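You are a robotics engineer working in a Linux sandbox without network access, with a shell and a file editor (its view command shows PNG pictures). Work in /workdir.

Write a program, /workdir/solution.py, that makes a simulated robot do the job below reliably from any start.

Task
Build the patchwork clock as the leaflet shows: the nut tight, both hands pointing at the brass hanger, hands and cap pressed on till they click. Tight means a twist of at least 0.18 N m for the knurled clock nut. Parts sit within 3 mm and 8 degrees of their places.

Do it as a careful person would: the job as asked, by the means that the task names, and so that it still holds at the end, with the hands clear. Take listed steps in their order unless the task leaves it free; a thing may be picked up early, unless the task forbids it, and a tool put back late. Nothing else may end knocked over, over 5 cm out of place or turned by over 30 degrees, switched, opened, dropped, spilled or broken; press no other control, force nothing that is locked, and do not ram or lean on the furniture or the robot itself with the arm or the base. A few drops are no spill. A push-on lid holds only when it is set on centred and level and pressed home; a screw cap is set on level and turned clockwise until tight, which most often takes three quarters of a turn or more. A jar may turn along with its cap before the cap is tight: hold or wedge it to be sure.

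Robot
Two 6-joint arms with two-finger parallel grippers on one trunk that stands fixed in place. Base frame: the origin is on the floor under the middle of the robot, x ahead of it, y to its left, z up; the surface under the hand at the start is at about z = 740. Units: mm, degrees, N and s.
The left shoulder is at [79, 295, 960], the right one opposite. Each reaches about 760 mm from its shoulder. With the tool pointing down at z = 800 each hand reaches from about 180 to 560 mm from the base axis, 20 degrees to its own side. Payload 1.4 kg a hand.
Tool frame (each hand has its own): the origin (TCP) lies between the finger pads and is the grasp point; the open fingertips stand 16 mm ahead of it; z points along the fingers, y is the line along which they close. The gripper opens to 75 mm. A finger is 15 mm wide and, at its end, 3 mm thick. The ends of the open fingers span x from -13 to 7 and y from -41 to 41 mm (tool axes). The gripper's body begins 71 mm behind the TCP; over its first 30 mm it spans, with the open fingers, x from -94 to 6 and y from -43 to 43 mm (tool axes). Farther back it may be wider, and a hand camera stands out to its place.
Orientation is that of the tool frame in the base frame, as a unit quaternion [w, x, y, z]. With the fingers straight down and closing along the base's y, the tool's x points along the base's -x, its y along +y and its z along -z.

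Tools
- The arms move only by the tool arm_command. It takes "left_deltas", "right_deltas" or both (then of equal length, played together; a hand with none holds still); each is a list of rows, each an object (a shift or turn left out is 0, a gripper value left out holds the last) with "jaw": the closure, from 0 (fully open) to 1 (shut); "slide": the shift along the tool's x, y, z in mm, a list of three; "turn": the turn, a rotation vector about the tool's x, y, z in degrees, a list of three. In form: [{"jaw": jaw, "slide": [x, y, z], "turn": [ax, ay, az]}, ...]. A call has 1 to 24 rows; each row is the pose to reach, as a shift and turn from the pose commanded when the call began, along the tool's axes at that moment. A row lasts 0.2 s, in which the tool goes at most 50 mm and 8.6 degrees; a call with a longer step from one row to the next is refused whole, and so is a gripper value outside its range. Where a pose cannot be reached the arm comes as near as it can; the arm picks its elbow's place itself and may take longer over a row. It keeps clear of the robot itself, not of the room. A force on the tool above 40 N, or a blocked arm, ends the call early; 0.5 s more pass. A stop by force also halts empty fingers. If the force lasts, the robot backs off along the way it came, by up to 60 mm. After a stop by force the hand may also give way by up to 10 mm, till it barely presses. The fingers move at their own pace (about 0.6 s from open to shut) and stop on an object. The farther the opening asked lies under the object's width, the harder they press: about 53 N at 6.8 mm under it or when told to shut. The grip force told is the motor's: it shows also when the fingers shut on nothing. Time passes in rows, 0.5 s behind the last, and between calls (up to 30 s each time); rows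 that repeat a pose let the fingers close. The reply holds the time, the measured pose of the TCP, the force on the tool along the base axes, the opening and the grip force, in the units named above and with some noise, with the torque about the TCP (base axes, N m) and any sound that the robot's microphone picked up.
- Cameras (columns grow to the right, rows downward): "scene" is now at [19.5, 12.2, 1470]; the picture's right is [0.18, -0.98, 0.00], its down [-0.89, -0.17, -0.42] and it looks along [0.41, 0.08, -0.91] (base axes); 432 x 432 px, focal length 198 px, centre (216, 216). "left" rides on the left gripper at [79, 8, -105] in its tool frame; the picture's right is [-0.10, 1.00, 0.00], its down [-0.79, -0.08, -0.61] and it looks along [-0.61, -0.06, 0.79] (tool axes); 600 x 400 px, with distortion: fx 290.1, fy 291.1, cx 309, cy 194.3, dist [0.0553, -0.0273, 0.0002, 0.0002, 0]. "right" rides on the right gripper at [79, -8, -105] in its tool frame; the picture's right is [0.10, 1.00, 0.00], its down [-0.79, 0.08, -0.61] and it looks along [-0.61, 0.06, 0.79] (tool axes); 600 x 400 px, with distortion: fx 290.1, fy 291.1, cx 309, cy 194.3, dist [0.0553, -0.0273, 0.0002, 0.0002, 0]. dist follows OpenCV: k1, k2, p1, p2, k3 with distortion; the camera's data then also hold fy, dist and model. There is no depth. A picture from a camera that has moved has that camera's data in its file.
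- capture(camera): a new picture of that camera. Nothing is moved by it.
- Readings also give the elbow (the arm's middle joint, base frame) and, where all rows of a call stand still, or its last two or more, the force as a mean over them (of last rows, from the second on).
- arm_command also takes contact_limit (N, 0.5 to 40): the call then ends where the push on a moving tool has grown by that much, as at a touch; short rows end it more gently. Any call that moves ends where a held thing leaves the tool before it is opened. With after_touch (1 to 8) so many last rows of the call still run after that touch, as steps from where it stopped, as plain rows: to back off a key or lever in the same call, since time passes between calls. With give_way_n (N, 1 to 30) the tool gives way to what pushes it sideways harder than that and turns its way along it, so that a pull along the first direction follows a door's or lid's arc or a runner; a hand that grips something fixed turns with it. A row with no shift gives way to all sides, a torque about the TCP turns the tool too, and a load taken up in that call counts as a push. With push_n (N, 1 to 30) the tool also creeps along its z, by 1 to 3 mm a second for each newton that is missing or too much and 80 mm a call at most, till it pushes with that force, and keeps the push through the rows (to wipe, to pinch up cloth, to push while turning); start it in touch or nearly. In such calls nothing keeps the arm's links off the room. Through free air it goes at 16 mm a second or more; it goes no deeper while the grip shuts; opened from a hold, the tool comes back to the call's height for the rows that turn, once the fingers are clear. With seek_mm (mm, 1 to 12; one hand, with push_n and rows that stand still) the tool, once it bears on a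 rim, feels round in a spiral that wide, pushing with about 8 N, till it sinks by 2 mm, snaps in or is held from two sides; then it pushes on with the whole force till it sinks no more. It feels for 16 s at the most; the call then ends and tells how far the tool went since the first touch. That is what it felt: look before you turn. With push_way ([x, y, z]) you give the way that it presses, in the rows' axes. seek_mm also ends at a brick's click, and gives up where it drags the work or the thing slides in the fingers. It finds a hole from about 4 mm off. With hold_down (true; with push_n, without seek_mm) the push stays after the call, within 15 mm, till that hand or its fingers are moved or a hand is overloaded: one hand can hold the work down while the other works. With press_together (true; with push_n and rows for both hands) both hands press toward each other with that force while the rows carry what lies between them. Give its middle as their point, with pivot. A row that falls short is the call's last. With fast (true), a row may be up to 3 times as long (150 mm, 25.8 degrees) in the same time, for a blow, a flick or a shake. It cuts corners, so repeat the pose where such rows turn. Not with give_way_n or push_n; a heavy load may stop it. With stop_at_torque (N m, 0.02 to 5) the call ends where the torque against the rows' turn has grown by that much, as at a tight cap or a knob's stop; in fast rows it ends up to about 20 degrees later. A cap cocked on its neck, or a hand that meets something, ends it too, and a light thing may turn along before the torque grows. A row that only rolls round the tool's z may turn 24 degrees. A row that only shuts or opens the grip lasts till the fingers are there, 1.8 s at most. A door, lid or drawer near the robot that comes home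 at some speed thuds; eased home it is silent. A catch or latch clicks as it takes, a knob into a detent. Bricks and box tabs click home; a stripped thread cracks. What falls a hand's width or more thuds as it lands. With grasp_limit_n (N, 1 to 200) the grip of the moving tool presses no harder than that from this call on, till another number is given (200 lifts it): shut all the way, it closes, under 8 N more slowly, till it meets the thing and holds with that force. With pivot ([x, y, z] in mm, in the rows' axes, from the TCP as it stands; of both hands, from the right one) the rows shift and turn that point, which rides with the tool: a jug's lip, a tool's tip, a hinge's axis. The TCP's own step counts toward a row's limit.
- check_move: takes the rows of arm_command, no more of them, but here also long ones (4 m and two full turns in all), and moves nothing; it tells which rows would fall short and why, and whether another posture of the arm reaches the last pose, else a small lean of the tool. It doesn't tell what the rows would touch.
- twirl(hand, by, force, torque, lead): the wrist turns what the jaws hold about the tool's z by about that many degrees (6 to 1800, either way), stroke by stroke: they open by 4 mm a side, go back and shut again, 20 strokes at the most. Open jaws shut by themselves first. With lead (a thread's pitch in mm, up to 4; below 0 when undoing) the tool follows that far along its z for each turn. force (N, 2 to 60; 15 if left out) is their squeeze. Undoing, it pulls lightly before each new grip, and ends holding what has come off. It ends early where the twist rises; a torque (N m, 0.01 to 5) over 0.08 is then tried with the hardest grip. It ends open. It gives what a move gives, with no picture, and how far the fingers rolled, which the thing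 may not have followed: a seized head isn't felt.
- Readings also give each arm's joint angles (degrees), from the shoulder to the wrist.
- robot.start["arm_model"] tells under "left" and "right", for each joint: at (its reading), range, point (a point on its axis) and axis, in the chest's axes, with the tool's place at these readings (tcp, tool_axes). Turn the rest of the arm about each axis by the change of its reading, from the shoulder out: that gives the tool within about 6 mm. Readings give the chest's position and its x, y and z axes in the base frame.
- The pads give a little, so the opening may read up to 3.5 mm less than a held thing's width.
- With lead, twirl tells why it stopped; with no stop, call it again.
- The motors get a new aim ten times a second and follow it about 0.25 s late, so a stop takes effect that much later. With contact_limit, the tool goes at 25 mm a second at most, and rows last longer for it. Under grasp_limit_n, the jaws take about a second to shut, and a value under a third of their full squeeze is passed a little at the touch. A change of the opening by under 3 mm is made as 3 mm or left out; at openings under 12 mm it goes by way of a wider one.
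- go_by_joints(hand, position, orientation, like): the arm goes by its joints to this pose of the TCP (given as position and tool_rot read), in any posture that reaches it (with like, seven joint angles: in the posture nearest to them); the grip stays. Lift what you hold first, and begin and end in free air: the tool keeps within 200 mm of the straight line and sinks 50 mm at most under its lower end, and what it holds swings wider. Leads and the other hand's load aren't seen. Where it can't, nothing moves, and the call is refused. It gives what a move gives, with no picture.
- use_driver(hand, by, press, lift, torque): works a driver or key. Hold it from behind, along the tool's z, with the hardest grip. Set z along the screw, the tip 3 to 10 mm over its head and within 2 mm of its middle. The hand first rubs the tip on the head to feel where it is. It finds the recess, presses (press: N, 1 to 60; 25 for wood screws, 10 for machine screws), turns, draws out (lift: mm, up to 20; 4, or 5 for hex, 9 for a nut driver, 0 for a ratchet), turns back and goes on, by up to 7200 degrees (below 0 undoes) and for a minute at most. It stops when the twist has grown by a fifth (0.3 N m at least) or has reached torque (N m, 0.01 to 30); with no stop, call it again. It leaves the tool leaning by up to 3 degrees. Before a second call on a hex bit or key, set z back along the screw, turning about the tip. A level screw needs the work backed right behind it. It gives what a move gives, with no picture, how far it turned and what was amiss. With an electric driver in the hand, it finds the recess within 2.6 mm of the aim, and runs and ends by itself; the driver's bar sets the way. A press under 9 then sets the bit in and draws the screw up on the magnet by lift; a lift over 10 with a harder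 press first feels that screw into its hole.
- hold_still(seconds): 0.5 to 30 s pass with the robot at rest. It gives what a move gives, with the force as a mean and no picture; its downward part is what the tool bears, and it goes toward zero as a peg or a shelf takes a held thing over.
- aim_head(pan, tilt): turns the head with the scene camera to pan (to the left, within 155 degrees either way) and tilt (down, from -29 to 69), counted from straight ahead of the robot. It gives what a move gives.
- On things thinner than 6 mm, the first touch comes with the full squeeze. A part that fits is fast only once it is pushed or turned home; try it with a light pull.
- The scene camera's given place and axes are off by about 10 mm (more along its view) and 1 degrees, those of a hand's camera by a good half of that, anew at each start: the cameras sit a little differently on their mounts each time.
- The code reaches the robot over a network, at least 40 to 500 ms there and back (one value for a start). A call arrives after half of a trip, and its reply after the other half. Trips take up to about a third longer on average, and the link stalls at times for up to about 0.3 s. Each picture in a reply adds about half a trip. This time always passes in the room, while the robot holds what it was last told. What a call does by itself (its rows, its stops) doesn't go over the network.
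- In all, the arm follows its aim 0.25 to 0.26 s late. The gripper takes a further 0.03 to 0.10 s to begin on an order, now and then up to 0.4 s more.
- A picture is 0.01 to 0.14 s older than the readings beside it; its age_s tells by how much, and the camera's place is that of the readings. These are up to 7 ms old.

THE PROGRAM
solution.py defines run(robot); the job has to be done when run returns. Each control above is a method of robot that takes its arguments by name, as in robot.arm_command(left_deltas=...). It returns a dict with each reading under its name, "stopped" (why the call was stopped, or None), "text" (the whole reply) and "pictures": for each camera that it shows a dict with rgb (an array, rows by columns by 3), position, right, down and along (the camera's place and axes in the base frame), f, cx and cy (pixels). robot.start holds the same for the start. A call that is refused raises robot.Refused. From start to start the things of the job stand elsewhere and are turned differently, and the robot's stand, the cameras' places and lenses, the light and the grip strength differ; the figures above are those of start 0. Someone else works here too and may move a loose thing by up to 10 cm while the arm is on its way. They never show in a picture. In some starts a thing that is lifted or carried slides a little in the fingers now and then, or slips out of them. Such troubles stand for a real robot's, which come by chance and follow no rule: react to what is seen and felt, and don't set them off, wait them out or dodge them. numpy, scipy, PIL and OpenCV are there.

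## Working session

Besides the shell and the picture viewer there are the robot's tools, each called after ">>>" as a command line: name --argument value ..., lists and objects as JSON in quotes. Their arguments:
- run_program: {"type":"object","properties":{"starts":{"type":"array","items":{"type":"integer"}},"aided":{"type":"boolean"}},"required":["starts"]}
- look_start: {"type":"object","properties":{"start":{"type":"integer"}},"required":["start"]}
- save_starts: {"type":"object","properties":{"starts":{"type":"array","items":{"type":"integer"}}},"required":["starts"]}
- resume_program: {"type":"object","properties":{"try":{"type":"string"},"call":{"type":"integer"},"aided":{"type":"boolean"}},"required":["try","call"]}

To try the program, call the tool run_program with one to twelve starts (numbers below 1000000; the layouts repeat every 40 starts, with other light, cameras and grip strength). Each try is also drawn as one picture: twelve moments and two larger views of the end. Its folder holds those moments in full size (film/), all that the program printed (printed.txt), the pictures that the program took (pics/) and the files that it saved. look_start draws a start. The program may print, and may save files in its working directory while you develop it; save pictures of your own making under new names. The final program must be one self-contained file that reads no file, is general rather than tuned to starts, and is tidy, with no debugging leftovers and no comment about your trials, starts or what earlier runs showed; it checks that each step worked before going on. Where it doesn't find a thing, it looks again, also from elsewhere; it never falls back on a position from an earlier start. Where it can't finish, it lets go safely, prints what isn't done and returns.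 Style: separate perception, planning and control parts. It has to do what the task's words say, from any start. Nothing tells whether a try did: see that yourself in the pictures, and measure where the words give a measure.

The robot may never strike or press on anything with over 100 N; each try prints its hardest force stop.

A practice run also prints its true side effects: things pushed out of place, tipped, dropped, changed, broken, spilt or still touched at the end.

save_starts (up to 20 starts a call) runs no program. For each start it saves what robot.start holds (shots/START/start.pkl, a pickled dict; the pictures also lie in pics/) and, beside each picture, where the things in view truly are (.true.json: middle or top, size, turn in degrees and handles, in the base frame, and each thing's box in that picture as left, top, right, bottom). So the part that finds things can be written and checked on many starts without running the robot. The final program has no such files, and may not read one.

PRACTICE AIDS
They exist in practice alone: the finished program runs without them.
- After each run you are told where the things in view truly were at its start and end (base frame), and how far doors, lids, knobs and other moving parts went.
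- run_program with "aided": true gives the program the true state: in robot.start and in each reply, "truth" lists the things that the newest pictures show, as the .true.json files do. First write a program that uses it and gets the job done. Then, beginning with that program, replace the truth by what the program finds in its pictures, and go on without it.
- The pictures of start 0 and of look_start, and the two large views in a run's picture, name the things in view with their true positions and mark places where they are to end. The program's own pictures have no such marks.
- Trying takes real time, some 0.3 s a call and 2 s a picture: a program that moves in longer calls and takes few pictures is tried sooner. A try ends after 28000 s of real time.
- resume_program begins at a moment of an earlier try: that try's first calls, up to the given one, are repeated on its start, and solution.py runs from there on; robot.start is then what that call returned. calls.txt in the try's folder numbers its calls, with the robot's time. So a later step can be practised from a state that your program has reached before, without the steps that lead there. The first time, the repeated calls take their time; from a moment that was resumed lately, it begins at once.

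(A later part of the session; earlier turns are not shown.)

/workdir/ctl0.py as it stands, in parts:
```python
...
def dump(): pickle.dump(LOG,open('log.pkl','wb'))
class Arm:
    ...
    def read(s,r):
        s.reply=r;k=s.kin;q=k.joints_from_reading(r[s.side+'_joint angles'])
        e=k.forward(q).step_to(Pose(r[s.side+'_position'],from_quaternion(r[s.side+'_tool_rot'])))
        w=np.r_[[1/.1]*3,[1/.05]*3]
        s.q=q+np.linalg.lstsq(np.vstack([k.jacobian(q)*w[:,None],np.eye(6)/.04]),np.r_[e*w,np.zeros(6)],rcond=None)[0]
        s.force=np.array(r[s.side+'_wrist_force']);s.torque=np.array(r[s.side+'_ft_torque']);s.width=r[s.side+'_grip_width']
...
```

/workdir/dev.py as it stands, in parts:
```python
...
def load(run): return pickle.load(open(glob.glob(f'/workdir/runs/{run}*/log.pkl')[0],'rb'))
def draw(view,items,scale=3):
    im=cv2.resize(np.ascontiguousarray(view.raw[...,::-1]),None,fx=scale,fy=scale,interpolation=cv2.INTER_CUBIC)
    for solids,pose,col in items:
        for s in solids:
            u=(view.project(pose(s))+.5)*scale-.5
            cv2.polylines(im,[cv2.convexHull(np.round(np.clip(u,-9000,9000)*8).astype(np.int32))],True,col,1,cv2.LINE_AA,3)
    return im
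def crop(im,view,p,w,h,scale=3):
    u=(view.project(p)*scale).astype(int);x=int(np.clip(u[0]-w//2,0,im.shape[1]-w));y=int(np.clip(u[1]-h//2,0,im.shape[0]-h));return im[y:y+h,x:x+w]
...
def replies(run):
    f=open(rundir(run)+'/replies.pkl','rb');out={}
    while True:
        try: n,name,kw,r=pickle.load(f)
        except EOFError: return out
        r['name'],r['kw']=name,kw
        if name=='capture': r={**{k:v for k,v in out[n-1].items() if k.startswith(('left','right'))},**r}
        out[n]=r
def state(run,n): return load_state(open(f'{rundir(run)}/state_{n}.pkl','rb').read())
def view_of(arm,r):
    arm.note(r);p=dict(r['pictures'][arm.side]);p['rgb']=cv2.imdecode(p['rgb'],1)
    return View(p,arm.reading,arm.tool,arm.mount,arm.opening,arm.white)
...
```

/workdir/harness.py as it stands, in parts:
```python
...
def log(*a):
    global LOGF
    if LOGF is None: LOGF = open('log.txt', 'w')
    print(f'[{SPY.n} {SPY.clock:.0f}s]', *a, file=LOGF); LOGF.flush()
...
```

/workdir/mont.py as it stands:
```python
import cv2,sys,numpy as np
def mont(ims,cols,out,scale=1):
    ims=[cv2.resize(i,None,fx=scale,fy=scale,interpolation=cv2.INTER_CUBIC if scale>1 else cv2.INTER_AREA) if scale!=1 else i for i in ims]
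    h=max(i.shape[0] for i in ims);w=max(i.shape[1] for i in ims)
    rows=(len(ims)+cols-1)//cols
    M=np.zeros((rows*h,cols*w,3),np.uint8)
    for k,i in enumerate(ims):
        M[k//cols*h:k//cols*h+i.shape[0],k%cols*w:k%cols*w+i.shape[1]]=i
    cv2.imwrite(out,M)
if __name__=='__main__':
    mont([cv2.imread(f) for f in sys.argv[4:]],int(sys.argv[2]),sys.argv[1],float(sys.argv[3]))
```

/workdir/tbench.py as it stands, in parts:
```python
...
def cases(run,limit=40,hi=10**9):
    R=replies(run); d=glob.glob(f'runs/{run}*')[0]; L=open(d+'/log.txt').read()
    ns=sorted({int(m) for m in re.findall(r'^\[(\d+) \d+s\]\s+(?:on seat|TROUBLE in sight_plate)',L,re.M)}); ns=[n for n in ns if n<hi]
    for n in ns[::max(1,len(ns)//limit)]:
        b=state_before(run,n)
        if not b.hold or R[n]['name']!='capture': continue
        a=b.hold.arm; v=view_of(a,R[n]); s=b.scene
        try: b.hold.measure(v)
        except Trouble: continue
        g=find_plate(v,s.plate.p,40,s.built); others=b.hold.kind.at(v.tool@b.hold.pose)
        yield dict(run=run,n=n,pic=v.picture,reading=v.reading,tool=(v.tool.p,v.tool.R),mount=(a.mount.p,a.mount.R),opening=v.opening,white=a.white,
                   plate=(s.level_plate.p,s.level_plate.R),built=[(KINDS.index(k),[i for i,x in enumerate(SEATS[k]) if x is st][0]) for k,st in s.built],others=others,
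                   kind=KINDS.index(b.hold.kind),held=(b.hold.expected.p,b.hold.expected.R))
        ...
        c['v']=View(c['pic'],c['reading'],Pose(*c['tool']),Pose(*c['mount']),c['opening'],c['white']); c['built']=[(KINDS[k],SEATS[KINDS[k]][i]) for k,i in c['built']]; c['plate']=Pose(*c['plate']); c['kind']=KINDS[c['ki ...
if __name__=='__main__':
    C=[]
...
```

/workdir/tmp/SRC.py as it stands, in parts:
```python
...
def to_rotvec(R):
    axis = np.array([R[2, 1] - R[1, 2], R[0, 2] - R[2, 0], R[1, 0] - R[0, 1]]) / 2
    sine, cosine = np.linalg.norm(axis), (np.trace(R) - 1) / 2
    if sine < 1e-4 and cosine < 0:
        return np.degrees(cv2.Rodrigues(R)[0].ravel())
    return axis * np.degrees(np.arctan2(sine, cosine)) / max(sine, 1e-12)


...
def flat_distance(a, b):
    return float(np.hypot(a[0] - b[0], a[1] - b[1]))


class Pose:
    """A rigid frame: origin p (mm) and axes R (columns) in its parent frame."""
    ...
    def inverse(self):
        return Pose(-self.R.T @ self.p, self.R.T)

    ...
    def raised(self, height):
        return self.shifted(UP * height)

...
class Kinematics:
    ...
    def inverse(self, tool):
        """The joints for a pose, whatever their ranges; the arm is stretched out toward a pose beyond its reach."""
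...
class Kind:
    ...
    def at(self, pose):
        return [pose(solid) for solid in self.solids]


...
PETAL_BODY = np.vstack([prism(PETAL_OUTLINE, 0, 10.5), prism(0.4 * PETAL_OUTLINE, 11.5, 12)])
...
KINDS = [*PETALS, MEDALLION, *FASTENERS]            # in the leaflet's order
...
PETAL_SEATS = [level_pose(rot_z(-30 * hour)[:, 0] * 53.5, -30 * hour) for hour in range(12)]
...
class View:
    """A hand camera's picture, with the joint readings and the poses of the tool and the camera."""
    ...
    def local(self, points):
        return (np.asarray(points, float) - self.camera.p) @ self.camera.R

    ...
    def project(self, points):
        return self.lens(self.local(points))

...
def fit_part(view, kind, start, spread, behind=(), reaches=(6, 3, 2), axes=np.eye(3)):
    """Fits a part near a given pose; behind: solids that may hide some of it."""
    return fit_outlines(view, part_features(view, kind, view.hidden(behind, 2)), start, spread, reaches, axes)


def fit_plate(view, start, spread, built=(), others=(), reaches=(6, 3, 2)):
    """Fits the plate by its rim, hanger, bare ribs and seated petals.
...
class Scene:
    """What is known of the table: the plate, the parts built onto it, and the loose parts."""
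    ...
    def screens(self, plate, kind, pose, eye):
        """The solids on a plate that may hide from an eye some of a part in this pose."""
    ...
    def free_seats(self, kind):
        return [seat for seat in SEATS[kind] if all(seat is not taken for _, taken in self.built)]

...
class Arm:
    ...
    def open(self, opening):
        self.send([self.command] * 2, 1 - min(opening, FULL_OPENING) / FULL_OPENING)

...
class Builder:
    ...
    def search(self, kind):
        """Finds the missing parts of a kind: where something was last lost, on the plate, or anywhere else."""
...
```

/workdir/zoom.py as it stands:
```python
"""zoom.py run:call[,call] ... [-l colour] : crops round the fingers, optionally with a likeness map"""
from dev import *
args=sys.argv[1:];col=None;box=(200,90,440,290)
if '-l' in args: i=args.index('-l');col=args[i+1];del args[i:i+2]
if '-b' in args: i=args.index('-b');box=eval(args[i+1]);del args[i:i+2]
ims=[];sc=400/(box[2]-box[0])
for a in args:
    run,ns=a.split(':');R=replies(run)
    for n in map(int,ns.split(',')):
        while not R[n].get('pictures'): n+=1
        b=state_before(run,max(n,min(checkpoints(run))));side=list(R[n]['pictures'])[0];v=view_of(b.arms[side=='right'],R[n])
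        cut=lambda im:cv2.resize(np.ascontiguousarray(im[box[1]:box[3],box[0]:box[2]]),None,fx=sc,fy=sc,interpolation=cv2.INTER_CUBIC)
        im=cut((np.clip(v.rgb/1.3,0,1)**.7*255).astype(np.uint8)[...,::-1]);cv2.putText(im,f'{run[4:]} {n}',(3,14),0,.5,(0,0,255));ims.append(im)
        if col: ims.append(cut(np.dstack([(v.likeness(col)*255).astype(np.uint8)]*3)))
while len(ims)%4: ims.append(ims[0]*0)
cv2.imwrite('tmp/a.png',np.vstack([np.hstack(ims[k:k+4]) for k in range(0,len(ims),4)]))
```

View /workdir/tmp/a.png

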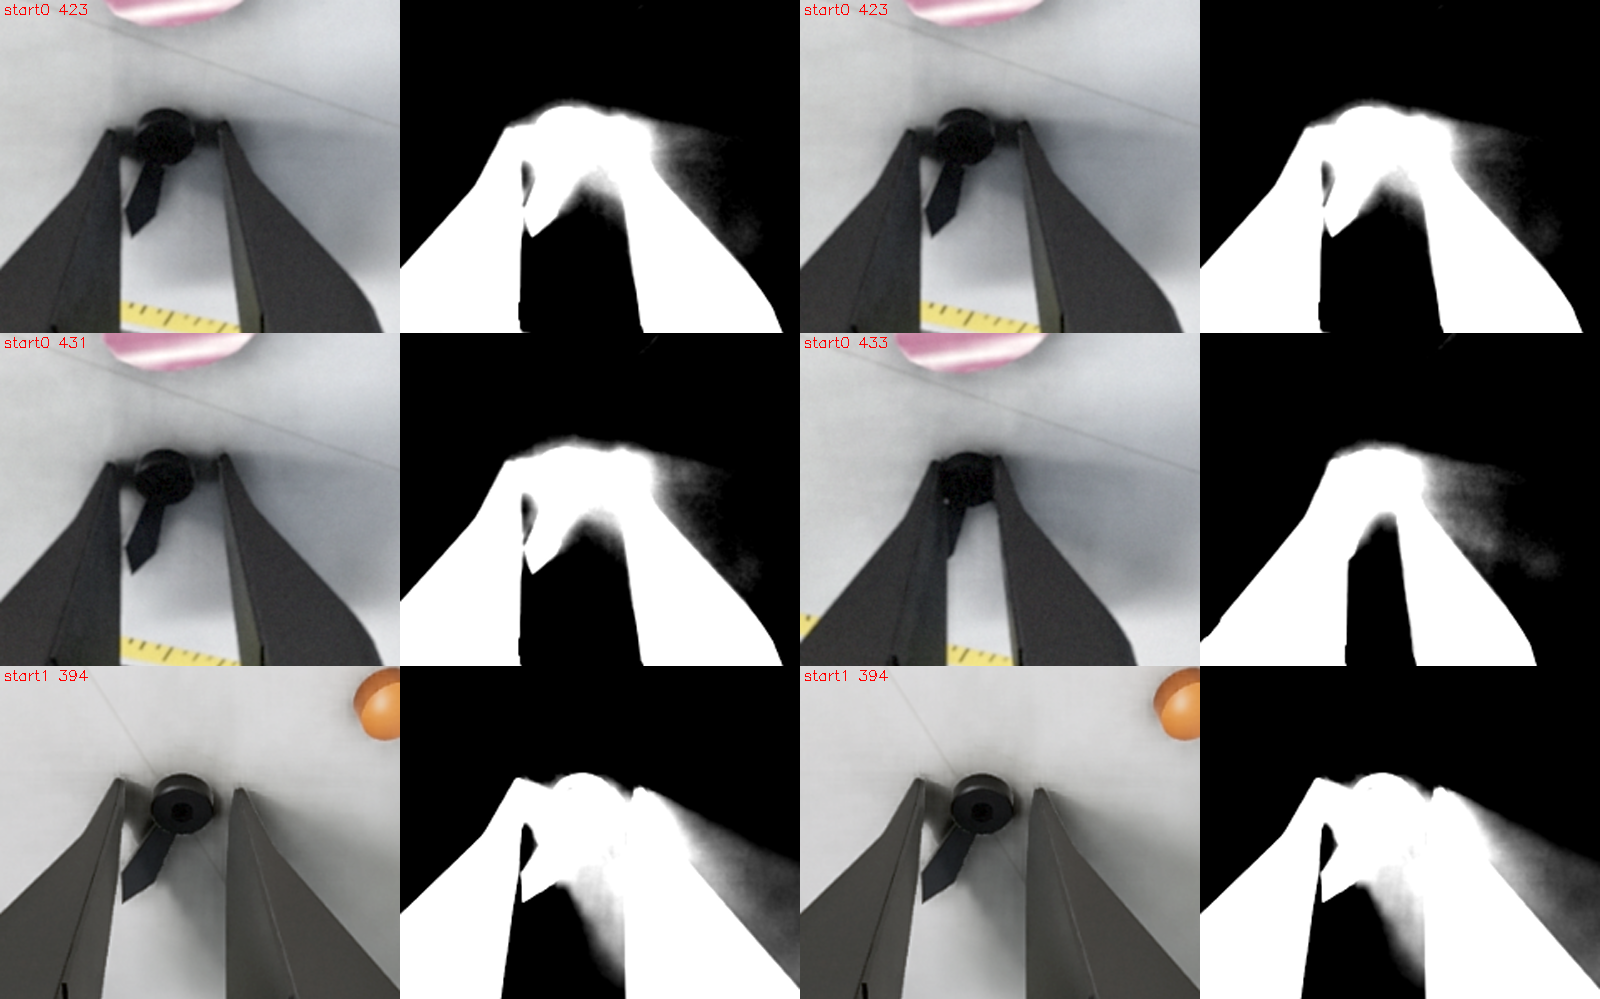

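```bash
cd /workdir && cat > fails.py <<'E'
"""fails.py run pattern : the 'on seat' lines leading to each trouble"""
import sys,glob,re
for d in sorted(glob.glob(f'/workdir/runs/{sys.argv[1]}*')):
    L=open(d+'/log.txt').read().splitlines()
    for i,l in enumerate(L):
        if 'TROUBLE' in l and re.search(sys.argv[2],l):
            j=i
            while j>0 and 'FIT_' not in L[j]: j-=1
            print('==',d[-11:],l[:90])
            out=[x for x in L[j:i] if re.search('on seat|sink left',x)]+[x for x in L[j:i] if re.search(' fit .*petal',x)][-1:]
            k=int(sys.argv[3]) if len(sys.argv)>3 else 8
            for x in (out if len(out)<=k else out[:3]+out[3-k:]): print('   ',re.sub(r' +',' ',re.sub(r' \d+s\]',']',x)).replace('on seat','')[:120])
E
python fails.py 034 "seem to sit" 7 | head -90
```

```text
== 034_start10 [304 638s] TROUBLE in fit_petal the green petal does not seem to sit on its rib
    [290]  [ 6.16 -5.02 23.53] rv[-0.85 -0.42 -0.19] TRUE [ 6.5 -4.5 23. ] -0 tilt 1
    [292] sink left 4.86 [ 6.05 -3.36 6.26] rv[-0.45 -0.27 -0.4 ]
    [293]  [ 5.46 -3.06 6.61] rv[-0.51 -0.25 -0.37] TRUE [ 6.1 -3.2 6. ] -0 tilt 1
    [295]  [ 3.06 -1.23 6.49] rv[ 0.08 -0.47 -0.18] TRUE [0.1 0.4 6. ] 1 tilt 0
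    [297]  [-0.53 0.91 5.47] rv[ 0.73 -0.16 0.23] TRUE [-0.7 1. 5. ] 1 tilt 0
    [299] sink left 3.95 [ 3.75 -4.4 0.93] rv[-0.63 -0.63 -0.2 ]
    [304] fit green petal ag 0.80 n 95 vis 1.00 [-0.12 1.2 -0.35] [6.75 2.68 4.33]
== 034_start11 [330 716s] TROUBLE in fit_petal the green petal does not seem to sit on its rib
    [316]  [ 1.26 0.33 24.04] rv[ 0.24 0.04 -0.1 ] TRUE [ 2.4 0.3 24. ] -0 tilt 1
    [318] sink left 4.51 [ 3.64 -2.12 5.94] rv[-0.39 0. -0.09]
    [319]  [ 2.16 -1.75 6.06] rv[-0.51 -0.02 0.01] TRUE [ 2.2 -2. 6. ] -0 tilt 2
    [321]  [ 2.04 -1.69 6.06] rv[-0.55 -0. 0.1 ] TRUE [ 2.2 -2. 6. ] -0 tilt 2
    [323]  [-0.69 1.06 4.92] rv[ 0.34 -0.02 -0.01] TRUE [-0.7 1. 5. ] -0 tilt 1
    [325] sink left 4.78 [ 3.15 -1.56 1.8 ] rv[-0.37 -0.43 -0.41]
    [330] fit green petal ag 0.81 n 94 vis 1.00 [-0.99 -1.32 2.97] [6.3 8.06 6.53]
== 034_start11 [452 944s] TROUBLE in fit_petal the purple petal does not seem to sit on its rib
    [441]  [-0.19 -2.46 20.72] rv[-0.13 0.59 -0.38] TRUE [ 0.7 -2.4 21. ] -0 tilt 1
    [443] sink left 4.82 [ 0.14 -1.63 6.24] rv[-0.15 0.3 0.09]
    [444]  [ 0.8 -1.58 6.08] rv[-0.4 0.51 0.3 ] TRUE [ 1.1 -1. 6. ] 1 tilt 1
    [446]  [-0.8 0.01 3.57] rv[-0.14 0.4 0.69] TRUE [0.1 0.7 3. ] 1 tilt 1
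    [447] sink left 3.61 [ 0.04 -1.02 0.63] rv[-0.45 0.3 0.56]
    [452] fit purple petal ag 0.54 n 57 vis 1.00 [-0.49 0.7 0.53] [-4.12 2.74 1.88]
== 034_start17 [368 754s] TROUBLE in fit_petal the green petal does not seem to sit on its rib
    [355]  [ 3.45 -2.98 24.98] rv[ 0.19 -0.63 -0.97] TRUE [ 3.3 -3. 24. ] -1 tilt 1
    [357] sink left 4.92 [ 3.48 -2.22 6.3 ] rv[-0. -0.3 -0.03]
    [358]  [ 2.42 -2.99 6.34] rv[-0.09 0.03 0.63] TRUE [ 1.9 -3.4 6. ] 1 tilt 1
    [360]  [-1.19 1.13 5.92] rv[0.75 0.82 0.68] TRUE [-1.6 0.7 6. ] 1 tilt 1
    [362]  [ 0.19 -0.79 3.83] rv[0.54 0.14 0.27] TRUE [ 1.1 -0.7 3. ] -0 tilt 1
    [363] sink left 3.93 [-1.1 -0.86 0.95] rv[0.5 0.21 0.41]
    [368] fit green petal ag 0.89 n 101 vis 1.00 [-0.32 -0.61 1.91] [5.46 5.71 5.01]
== 034_start17 [547 1094s] TROUBLE in fit_petal the purple petal does not seem to sit on its rib
    [537]  [ 1.14 -1.9 21.34] rv[-0.49 0.63 0.13] TRUE [ 1.5 -2.2 21. ] -1 tilt 1
    [539] sink left 3.62 [ 0.92 -1.58 5.04] rv[-0.17 0.4 0.22]
    [540]  [ 0.68 -0.47 5.28] rv[-0.21 0.19 0.1 ] TRUE [ 1. -1.3 5. ] -1 tilt 1
    [542] sink left 4.76 [-1.19 1.07 1.81] rv[-0.17 0.63 0.27]
    [547] fit purple petal ag 0.76 n 84 vis 1.00 [-0.9 1.88 -0.24] [6.58 2.96 2.05]
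== /034_start5 [311 718s] TROUBLE in fit_petal the green petal does not seem to sit on its rib
    [297]  [ 3.35 -2. 24.27] rv[ 0.29 -0.1 -0.12] TRUE [ 2.9 -2.4 24. ] -0 tilt 1
    [299] sink left 4.82 [ 3.66 -3.65 6.24] rv[-0.29 -0.13 -0.2 ]
    [300]  [ 3.22 -3.46 6.15] rv[ 0.03 -0.12 -0.62] TRUE [ 3.1 -3.8 6. ] -0 tilt 1
    [302]  [ 3.11 -3.22 6.21] rv[ 0.22 -0.74 -0.88] TRUE [ 2.3 -3.2 6. ] -0 tilt 1
    [304]  [-1.26 1.27 5.42] rv[ 1.21 -0.53 0.09] TRUE [-1. 0.7 5. ] -0 tilt 1
    [306] sink left 3.35 [ 5.01 -1.64 0.35] rv[ 0.36 -0.98 -0.51]
    [311] fit green petal ag 0.80 n 90 vis 1.00 [0. 0.86 0.35] [8.12 4.78 4.91]
== /034_start5 [524 1160s] TROUBLE in fit_petal the purple petal does not seem to sit on its rib
    [486]  [ 4.53 -0.6 24.81] rv[ 0.42 -0.27 -0.04] TRUE [ 3.9 -0.4 25. ] 0 tilt 2
    [488] sink left 3.85 [ 3.51 -0.19 5.24] rv[ 0.6 -0.12 -0.18]
    [489]  [ 3.88 -0.69 5.62] rv[ 1.4 -0.09 0.14] TRUE [3.5 0.6 6. ] 0 tilt 2
    [515]  [-0.24 -0.77 4.7 ] rv[ 0.28 -0.61 -0.57] TRUE [-0.5 -0. 5. ] 0 tilt 2
    [517]  [-0.03 -0.99 4.56] rv[ 0.59 -0.64 -0.78] TRUE [-0.5 -0. 5. ] 0 tilt 2
    [519] sink left 3.87 [-0.75 4.56 0.78] rv[ 1.95 -0.49 -0.73]
    [524] fit purple petal ag 0.87 n 61 vis 0.61 [ 0.32 -1.42 -1.73] [-2.2 -1.08 -0.15]
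== /034_start6 [307 748s] TROUBLE in fit_petal the green petal does not seem to sit on its rib
    [292]  [ 1.72 -3.06 19.97] rv[ 0. 0.43 -0.67] TRUE [ 2.3 -3.3 20. ] -1 tilt 2
    [294] sink left 4.15 [ 1.11 -1.91 5.55] rv[-0.16 0.14 0.01]
    [295]  [ 2.12 -3.39 6.16] rv[-0.37 0.24 0.22] TRUE [ 2.3 -3.3 6. ] 0 tilt 2
    [299]  [-0.99 1.21 5.19] rv[-1.01 0.19 1.11] TRUE [-0.5 1.7 5. ] 1 tilt 2
    [301]  [0.24 0.31 2.86] rv[0.74 0.05 0.03] TRUE [ 0.7 -0.1 3. ] 0 tilt 2
    [302] sink left 5.85 [-0.53 1.82 2.88] rv[1.02 0.2 0.11]
    [307] fit green petal ag 0.88 n 98 vis 1.00 [-1.29 -1.22 3.07] [5.72 6.18 3.91]
== /034_start6 [448 1062s] TROUBLE in fit_petal the purple petal does not seem to sit on its rib
    [436]  [-1.13 -3.57 23. ] rv[-0.47 0.67 0.76] TRUE [-1.5 -3. 23. ] 1 tilt 1
    [438] sink left 4.63 [-0.07 -2.95 6.05] rv[-0.38 0.32 0.4 ]
    [439]  [ 1.05 -2.23 6.16] rv[-0.58 0.16 0.06] TRUE [ 0.7 -2.9 6. ] -0 tilt 1
    [441]  [0.33 1.4 5.12] rv[0.08 0.09 0.17] TRUE [-0.3 1.1 5. ] -0 tilt 1
    [443] sink left 4.56 [ 0.43 -0.65 1.56] rv[-0.51 -0.06 0.16]
    [448] fit purple petal ag 0.71 n 77 vis 1.00 [-0.55 0.53 0.33] [5.47 2.62 2.96]
== /034_start6 [498 1189s] TROUBLE in fit_petal the pink petal does not seem to sit on its rib
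    [483]  [ 6.77 2.9 22.05] rv[ 1.22 0.45 -1.32] TRUE [ 7.2 2.7 22. ] -1 tilt 2
    [485] sink left 4.27 [4.37 0.81 5.67] rv[ 0.15 0.2 -0.11]
    [486]  [ 4.92 -1.78 5.82] rv[-0.16 -0.39 2.25] TRUE [ 4.5 -1.5 6. ] 1 tilt 1
    [490]  [-0.78 -0.31 4.57] rv[0.27 0.67 1.14] TRUE [-0.2 0.3 5. ] 1 tilt 1
    [492]  [-0.66 -1.36 2.13] rv[-0.05 -0.11 1.36] TRUE [ 0.6 -0.2 3. ] 1 tilt 1
    [493] sink left 5.30 [-2.44 -2.95 2.33] rv[-0.32 0.3 1.4 ]
    [498] fit pink petal ag 0.67 n 45 vis 0.61 [ 0.4 -1.24 -0.26] [13.37 0.28 -3.65]
== /034_start8 [270 594s] TROUBLE in fit_petal the green petal does not seem to sit on its rib
    [253]  [ 0.96 -1.5 24.76] rv[ 0.39 -0.18 -0.55] TRUE [ 0.4 -1.3 24. ] -1 tilt 1
    [255] sink left 4.54 [ 3.51 -2.52 5.95] rv[-0.03 -0.04 0.01]
    [256]  [ 2.8 -1.73 6.49] rv[-0.55 0.39 -0.21] TRUE [ 2.6 -1.3 6. ] -1 tilt 2
    [262]  [0.53 0.94 5.23] rv[-0.73 0.92 -0.57] TRUE [0.5 1. 5. ] -1 tilt 2
    [264]  [-0.16 -0.24 2.77] rv[-0.41 0.93 0.19] TRUE [-0.2 0.4 2. ] 0 tilt 3
    [265] sink left 5.15 [0.16 1.46 2.2 ] rv[-0.15 0.82 0.06]
    [270] fit green petal ag 0.76 n 82 vis 1.00 [-0.71 -1.95 3.68] [4.2 5.78 3.42]
== /034_start8 [353 749s] TROUBLE in fit_petal the green petal does not seem to sit on its rib
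    [321]  [ 1.6 -5.19 19.8 ] rv[-0.71 -0.46 -0.6 ] TRUE [ 1.4 -5.5 20. ] -0 tilt 2
    [323] sink left 4.16 [6.13 0.2 5.62] rv[ 0.13 -0.21 -0.55]
    [324]  [2.89 0.45 6.53] rv[-0.98 -0.22 -0.79] TRUE [2.8 0.7 6. ] -0 tilt 1
    [344]  [0.46 0.68 5.03] rv[-0.1 0.43 0.13] TRUE [ 1. -0.1 5. ] -0 tilt 1
    [346]  [0.49 0.69 4.97] rv[-0.09 0.47 0.17] TRUE [ 1. -0.1 5. ] -0 tilt 1
```

```bash
cd /workdir && python zoom.py 034_start10:304 034_start11:330 034_start17:368 034_start5:311 -l green -b 220,60,420,210 && cp tmp/a.png tmp/b.png && python zoom.py 034_start11:452 034_start17:547 034_start6:448 034_start5:524  -l purple -b 220,60,420,210 && python -c "
import cv2,numpy as np
cv2.imwrite('tmp/a.png',np.vstack([cv2.imread('tmp/b.png'),cv2.imread('tmp/a.png')]))"
```

```text
(no output)
```

View /workdir/tmp/a.png

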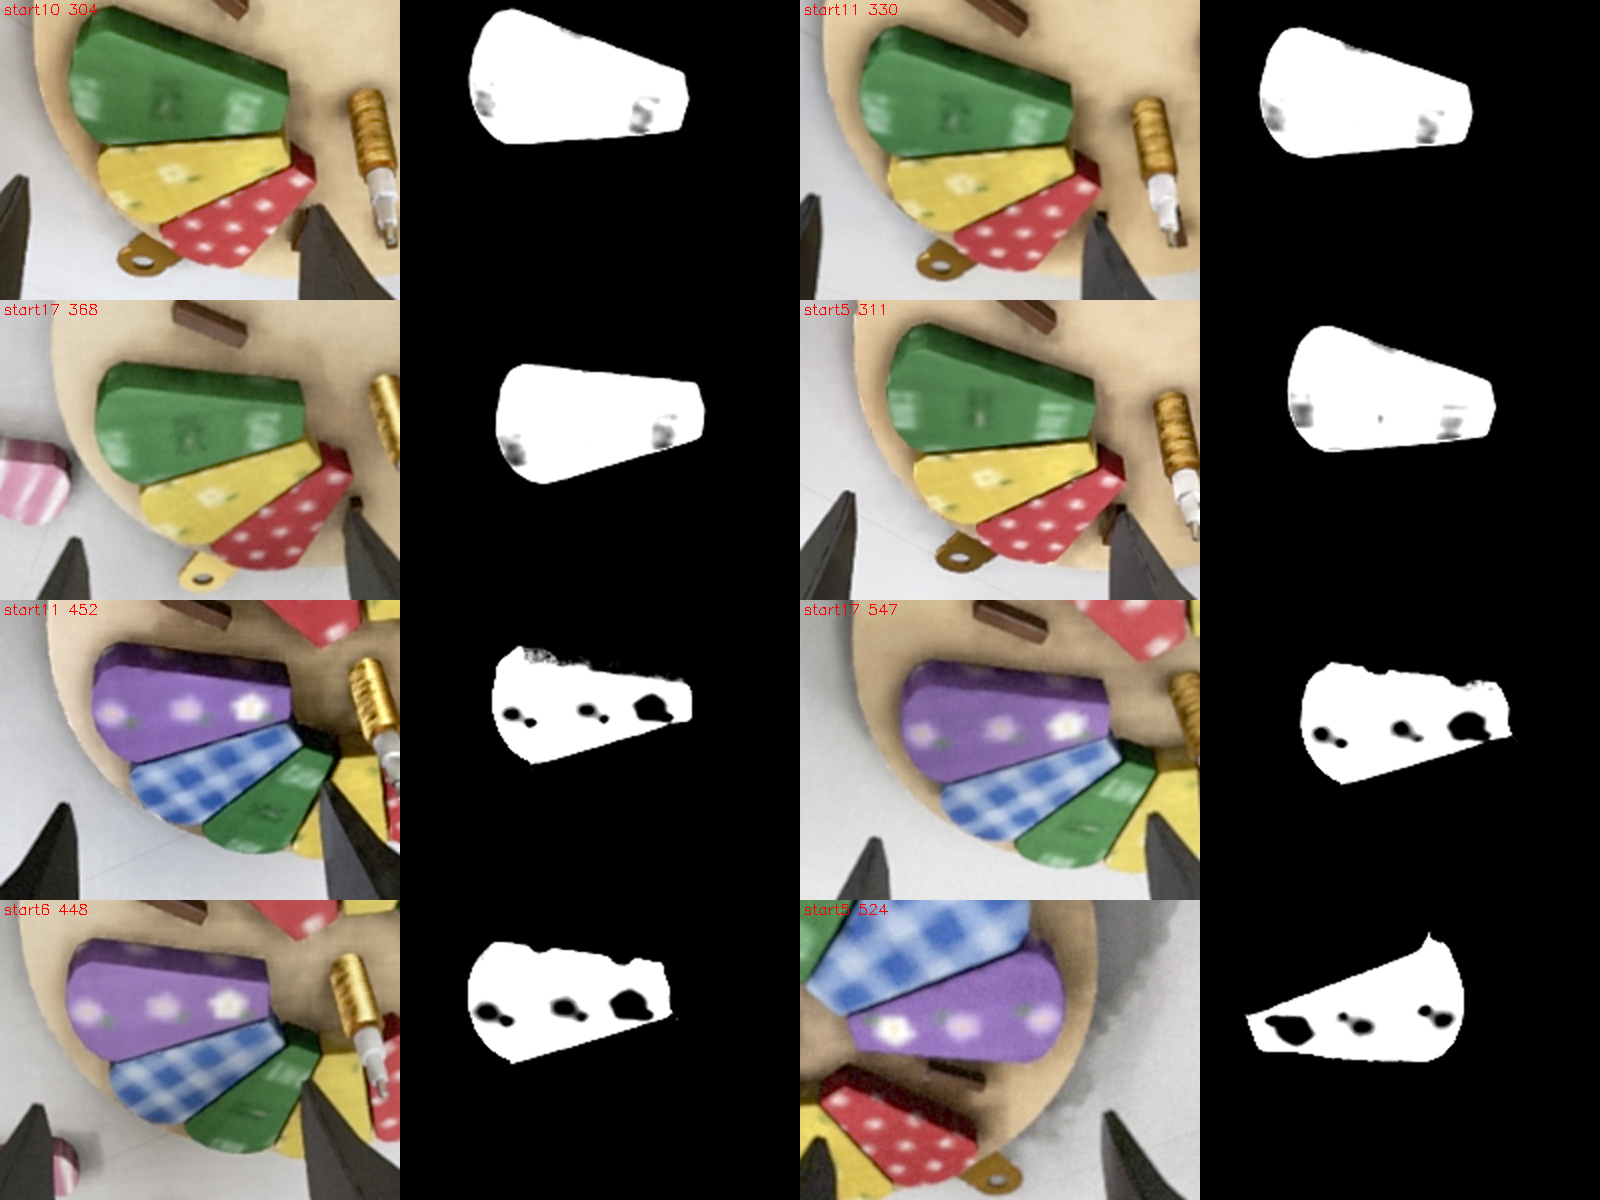

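```bash
cd /workdir && cat > tseat.py <<'E'
from dev import *
import re
def cases():
    for d in sorted(glob.glob('runs/034_*')):
        run=d[5:];L=open(d+'/log.txt').read().splitlines();R=None
        want=[];kind=None
        for i,l in enumerate(L):
            m=re.match(r'\[(\d+) ',l)
            if not m: continue
            n=int(m[1])
            if 'PLAN (' in l: kind=re.search(r"PLAN \('([a-z ]+)'",l)[1]
            if 'FIT_PETAL' in l: cp=n;last=None
            if 'on seat' in l and 'petal' in kind and 'TRUE' in l:
                t=np.array(re.search(r'TRUE \[([^\]]*)\]',l)[1].split(),float)
                if 4<t[2]<7: last=n
            if 'SEATED' in l and 'RELEASE' in ''.join(L[max(i-9,0):i]): want.append((cp,kind,n,last))
        if not want: continue
        R=replies(run)
        for cp,kind,n,last in want:
            b=state(run,cp);k=b.hold.kind;arm=b.hold.arm
            T=[t for t in R[n]['truth'] if k.colour in t['name'] and t['centre'][2]>760]
            v=view_of(arm,R[n])
            seat=min(b.scene.free_seats(k),key=lambda s:flat_distance(b.scene.plate(s.p),v.tool.p))
            t=min(T,key=lambda t:flat_distance(t['centre'],b.scene.plate(seat.p)))
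            built=list(b.scene.built)
            yield run,n,k,seat,v,b.scene.plate,built,t,False,arm.mount
            if last: yield run,last,k,seat,view_of(arm,R[last]),b.scene.plate,built,t,True,arm.mount
if __name__=='__main__':
    out=[]
    for run,n,k,seat,v,plate,built,t,neg,mount in cases():
        out.append((run,n,KINDS.index(k),PETAL_SEATS.index(seat),(dict(v.picture),v.reading,(v.tool.p,v.tool.R),(mount.p,mount.R),v.opening,v.raw.reshape(-1,3)[0]*0+ (v.raw.astype(float).sum((0,1))/v.rgb.astype(float).sum((0,1)))),(plate.p,plate.R),[(KINDS.index(a),PETAL_SEATS.index(s)) for a,s in built],t,neg))
    pickle.dump(out,open('tmp/seats.pkl','wb'));print(len(out))
E
python tseat.py; cat > tseat2.py <<'E'
from dev import *
C=pickle.load(open('tmp/seats.pkl','rb'));ims=[];res=[]
for run,n,k,s,(pic,rd,tool,mount,op,white),plate,built,t,neg in C:
    v=View(pic,rd,Pose(*tool),Pose(*mount),op,white);k=KINDS[k];seat=PETAL_SEATS[s];sc=Scene();sc.built=[(KINDS[a],PETAL_SEATS[b]) for a,b in built]
    sc.plate=Pose(*plate);me=k.at(sc.plate@seat)+k.at((sc.plate@seat).raised(6))
    f=fit_plate(v,sc.level_plate,[5,5,4,.5,.5,1.5],sc.built,me,(12,6,3,2));pose=f.pose@seat
    fit=fit_part(v,k,pose,[1.5,1.5,1.5,3,3,3],sc.screens(f.pose,k,pose,v.camera.p),(8,4,2))
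    d=np.linalg.norm(v.project(fit.pose(PETAL_BODY))-v.project(pose(PETAL_BODY)),axis=1)*v.local(pose.p)[2]/v.fx
    off=pose.inverse()@fit.pose
    res.append((neg,t['centre'][2],t['tilt'],np.sqrt((d**2).mean()),fit.agreement,run,n,k.colour,off.p,to_rotvec(off.R)))
    if not neg and res[-1][3]>1.25 and len(ims)<8: ims.append(crop(draw(v,[(k.solids,pose,(255,255,0)),(k.solids,fit.pose,(0,0,255))]),v,pose.p,400,300))
pos=sorted([r for r in res if not r[0]],key=lambda r:-r[3]);neg=sorted([r for r in res if r[0]],key=lambda r:r[3])
print(len(pos),len(neg))
for r in pos[:12]+neg[:8]: print(*[round(x,2) if isinstance(x,float) else x for x in r])
print('low ag',[(round(r[4],2),r[5][4:],r[6]) for r in sorted(pos,key=lambda r:r[4])[:5]])
while len(ims)%4: ims.append(ims[0]*0)
cv2.imwrite('tmp/a.png',np.vstack([np.hstack(ims[k:k+4]) for k in range(0,len(ims),4)]))
E
python tseat2.py
```

```text
144
72 72
False 770.0 0 1.74 0.66 034_start6 498 pink [ 0.43 -0.63 -0.42] [ 7.02  0.84 -1.91]
False 770.0 0 1.61 0.57 034_start11 452 purple [-0.76  1.04  0.63] [0.56 3.9  3.92]
False 770.0 0 1.52 0.81 034_start11 330 green [-0.93 -1.02  2.59] [6.16 6.98 5.81]
False 770.0 0 1.51 0.83 034_start8 353 green [-0.67  1.16  0.28] [5.5  2.89 5.25]
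False 770.0 0 1.46 0.76 034_start5 311 green [0.06 0.79 0.35] [7.31 4.28 4.59]
False 770.0 0 1.39 0.86 034_start9 307 green [-0.3  -0.07  1.4 ] [6.51 5.88 4.76]
False 770.0 0 1.29 0.77 034_start10 304 green [-0.07  1.03 -0.16] [5.95 1.93 3.9 ]
False 770.0 0 1.28 0.9 034_start17 368 green [-0.25 -0.51  1.87] [5.37 5.08 4.62]
False 770.0 0 1.22 0.77 034_start17 547 purple [-0.92  1.9  -0.16] [6.27 2.48 1.71]
False 770.0 0 1.18 0.86 034_start6 307 green [-1.31 -1.18  2.89] [5.14 5.37 3.41]
False 770.0 0 1.11 0.79 034_start8 270 green [-0.56 -1.56  3.24] [4.33 4.94 2.88]
False 770.0 0 1.1 0.78 034_start8 576 pink [ 0.53 -0.87 -0.72] [ 3.23 -1.12 -0.46]
True 770.0 0 1.84 0.13 034_start8 536 purple [-0.63  1.44 -1.67] [-0.89 -3.72  1.21]
True 770.0 0 1.92 0.14 034_start6 441 purple [ 0.62 -0.97 -1.95] [-0.94 -3.06  1.44]
True 770.0 0 3.94 0.98 034_start6 408 purple [-0.57 -2.04  3.29] [-0.98  1.58 -1.68]
True 770.0 0 4.09 0.96 034_start8 386 blue [-0.74 -2.02  3.49] [-1.44  1.06 -1.26]
True 770.0 0 4.11 0.74 034_start11 444 purple [ 0.99 -0.3   5.06] [0.71 0.52 0.71]
True 770.0 0 4.13 0.64 034_start6 490 pink [-1.33 -2.46  3.05] [-0.08  0.13  1.73]
True 770.0 0 4.13 1.0 034_start11 367 blue [-0.64  0.99  4.13] [0.57 0.23 1.99]
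True 770.0 0 4.18 0.95 034_start11 148 red [ 0.1  -0.35  4.81] [-0.07  0.46 -0.51]
low ag [(0.57, 'start11', 452), (0.64, 'start5', 447), (0.66, 'start6', 498), (0.68, 'start10', 216), (0.71, 'start6', 448)]
```

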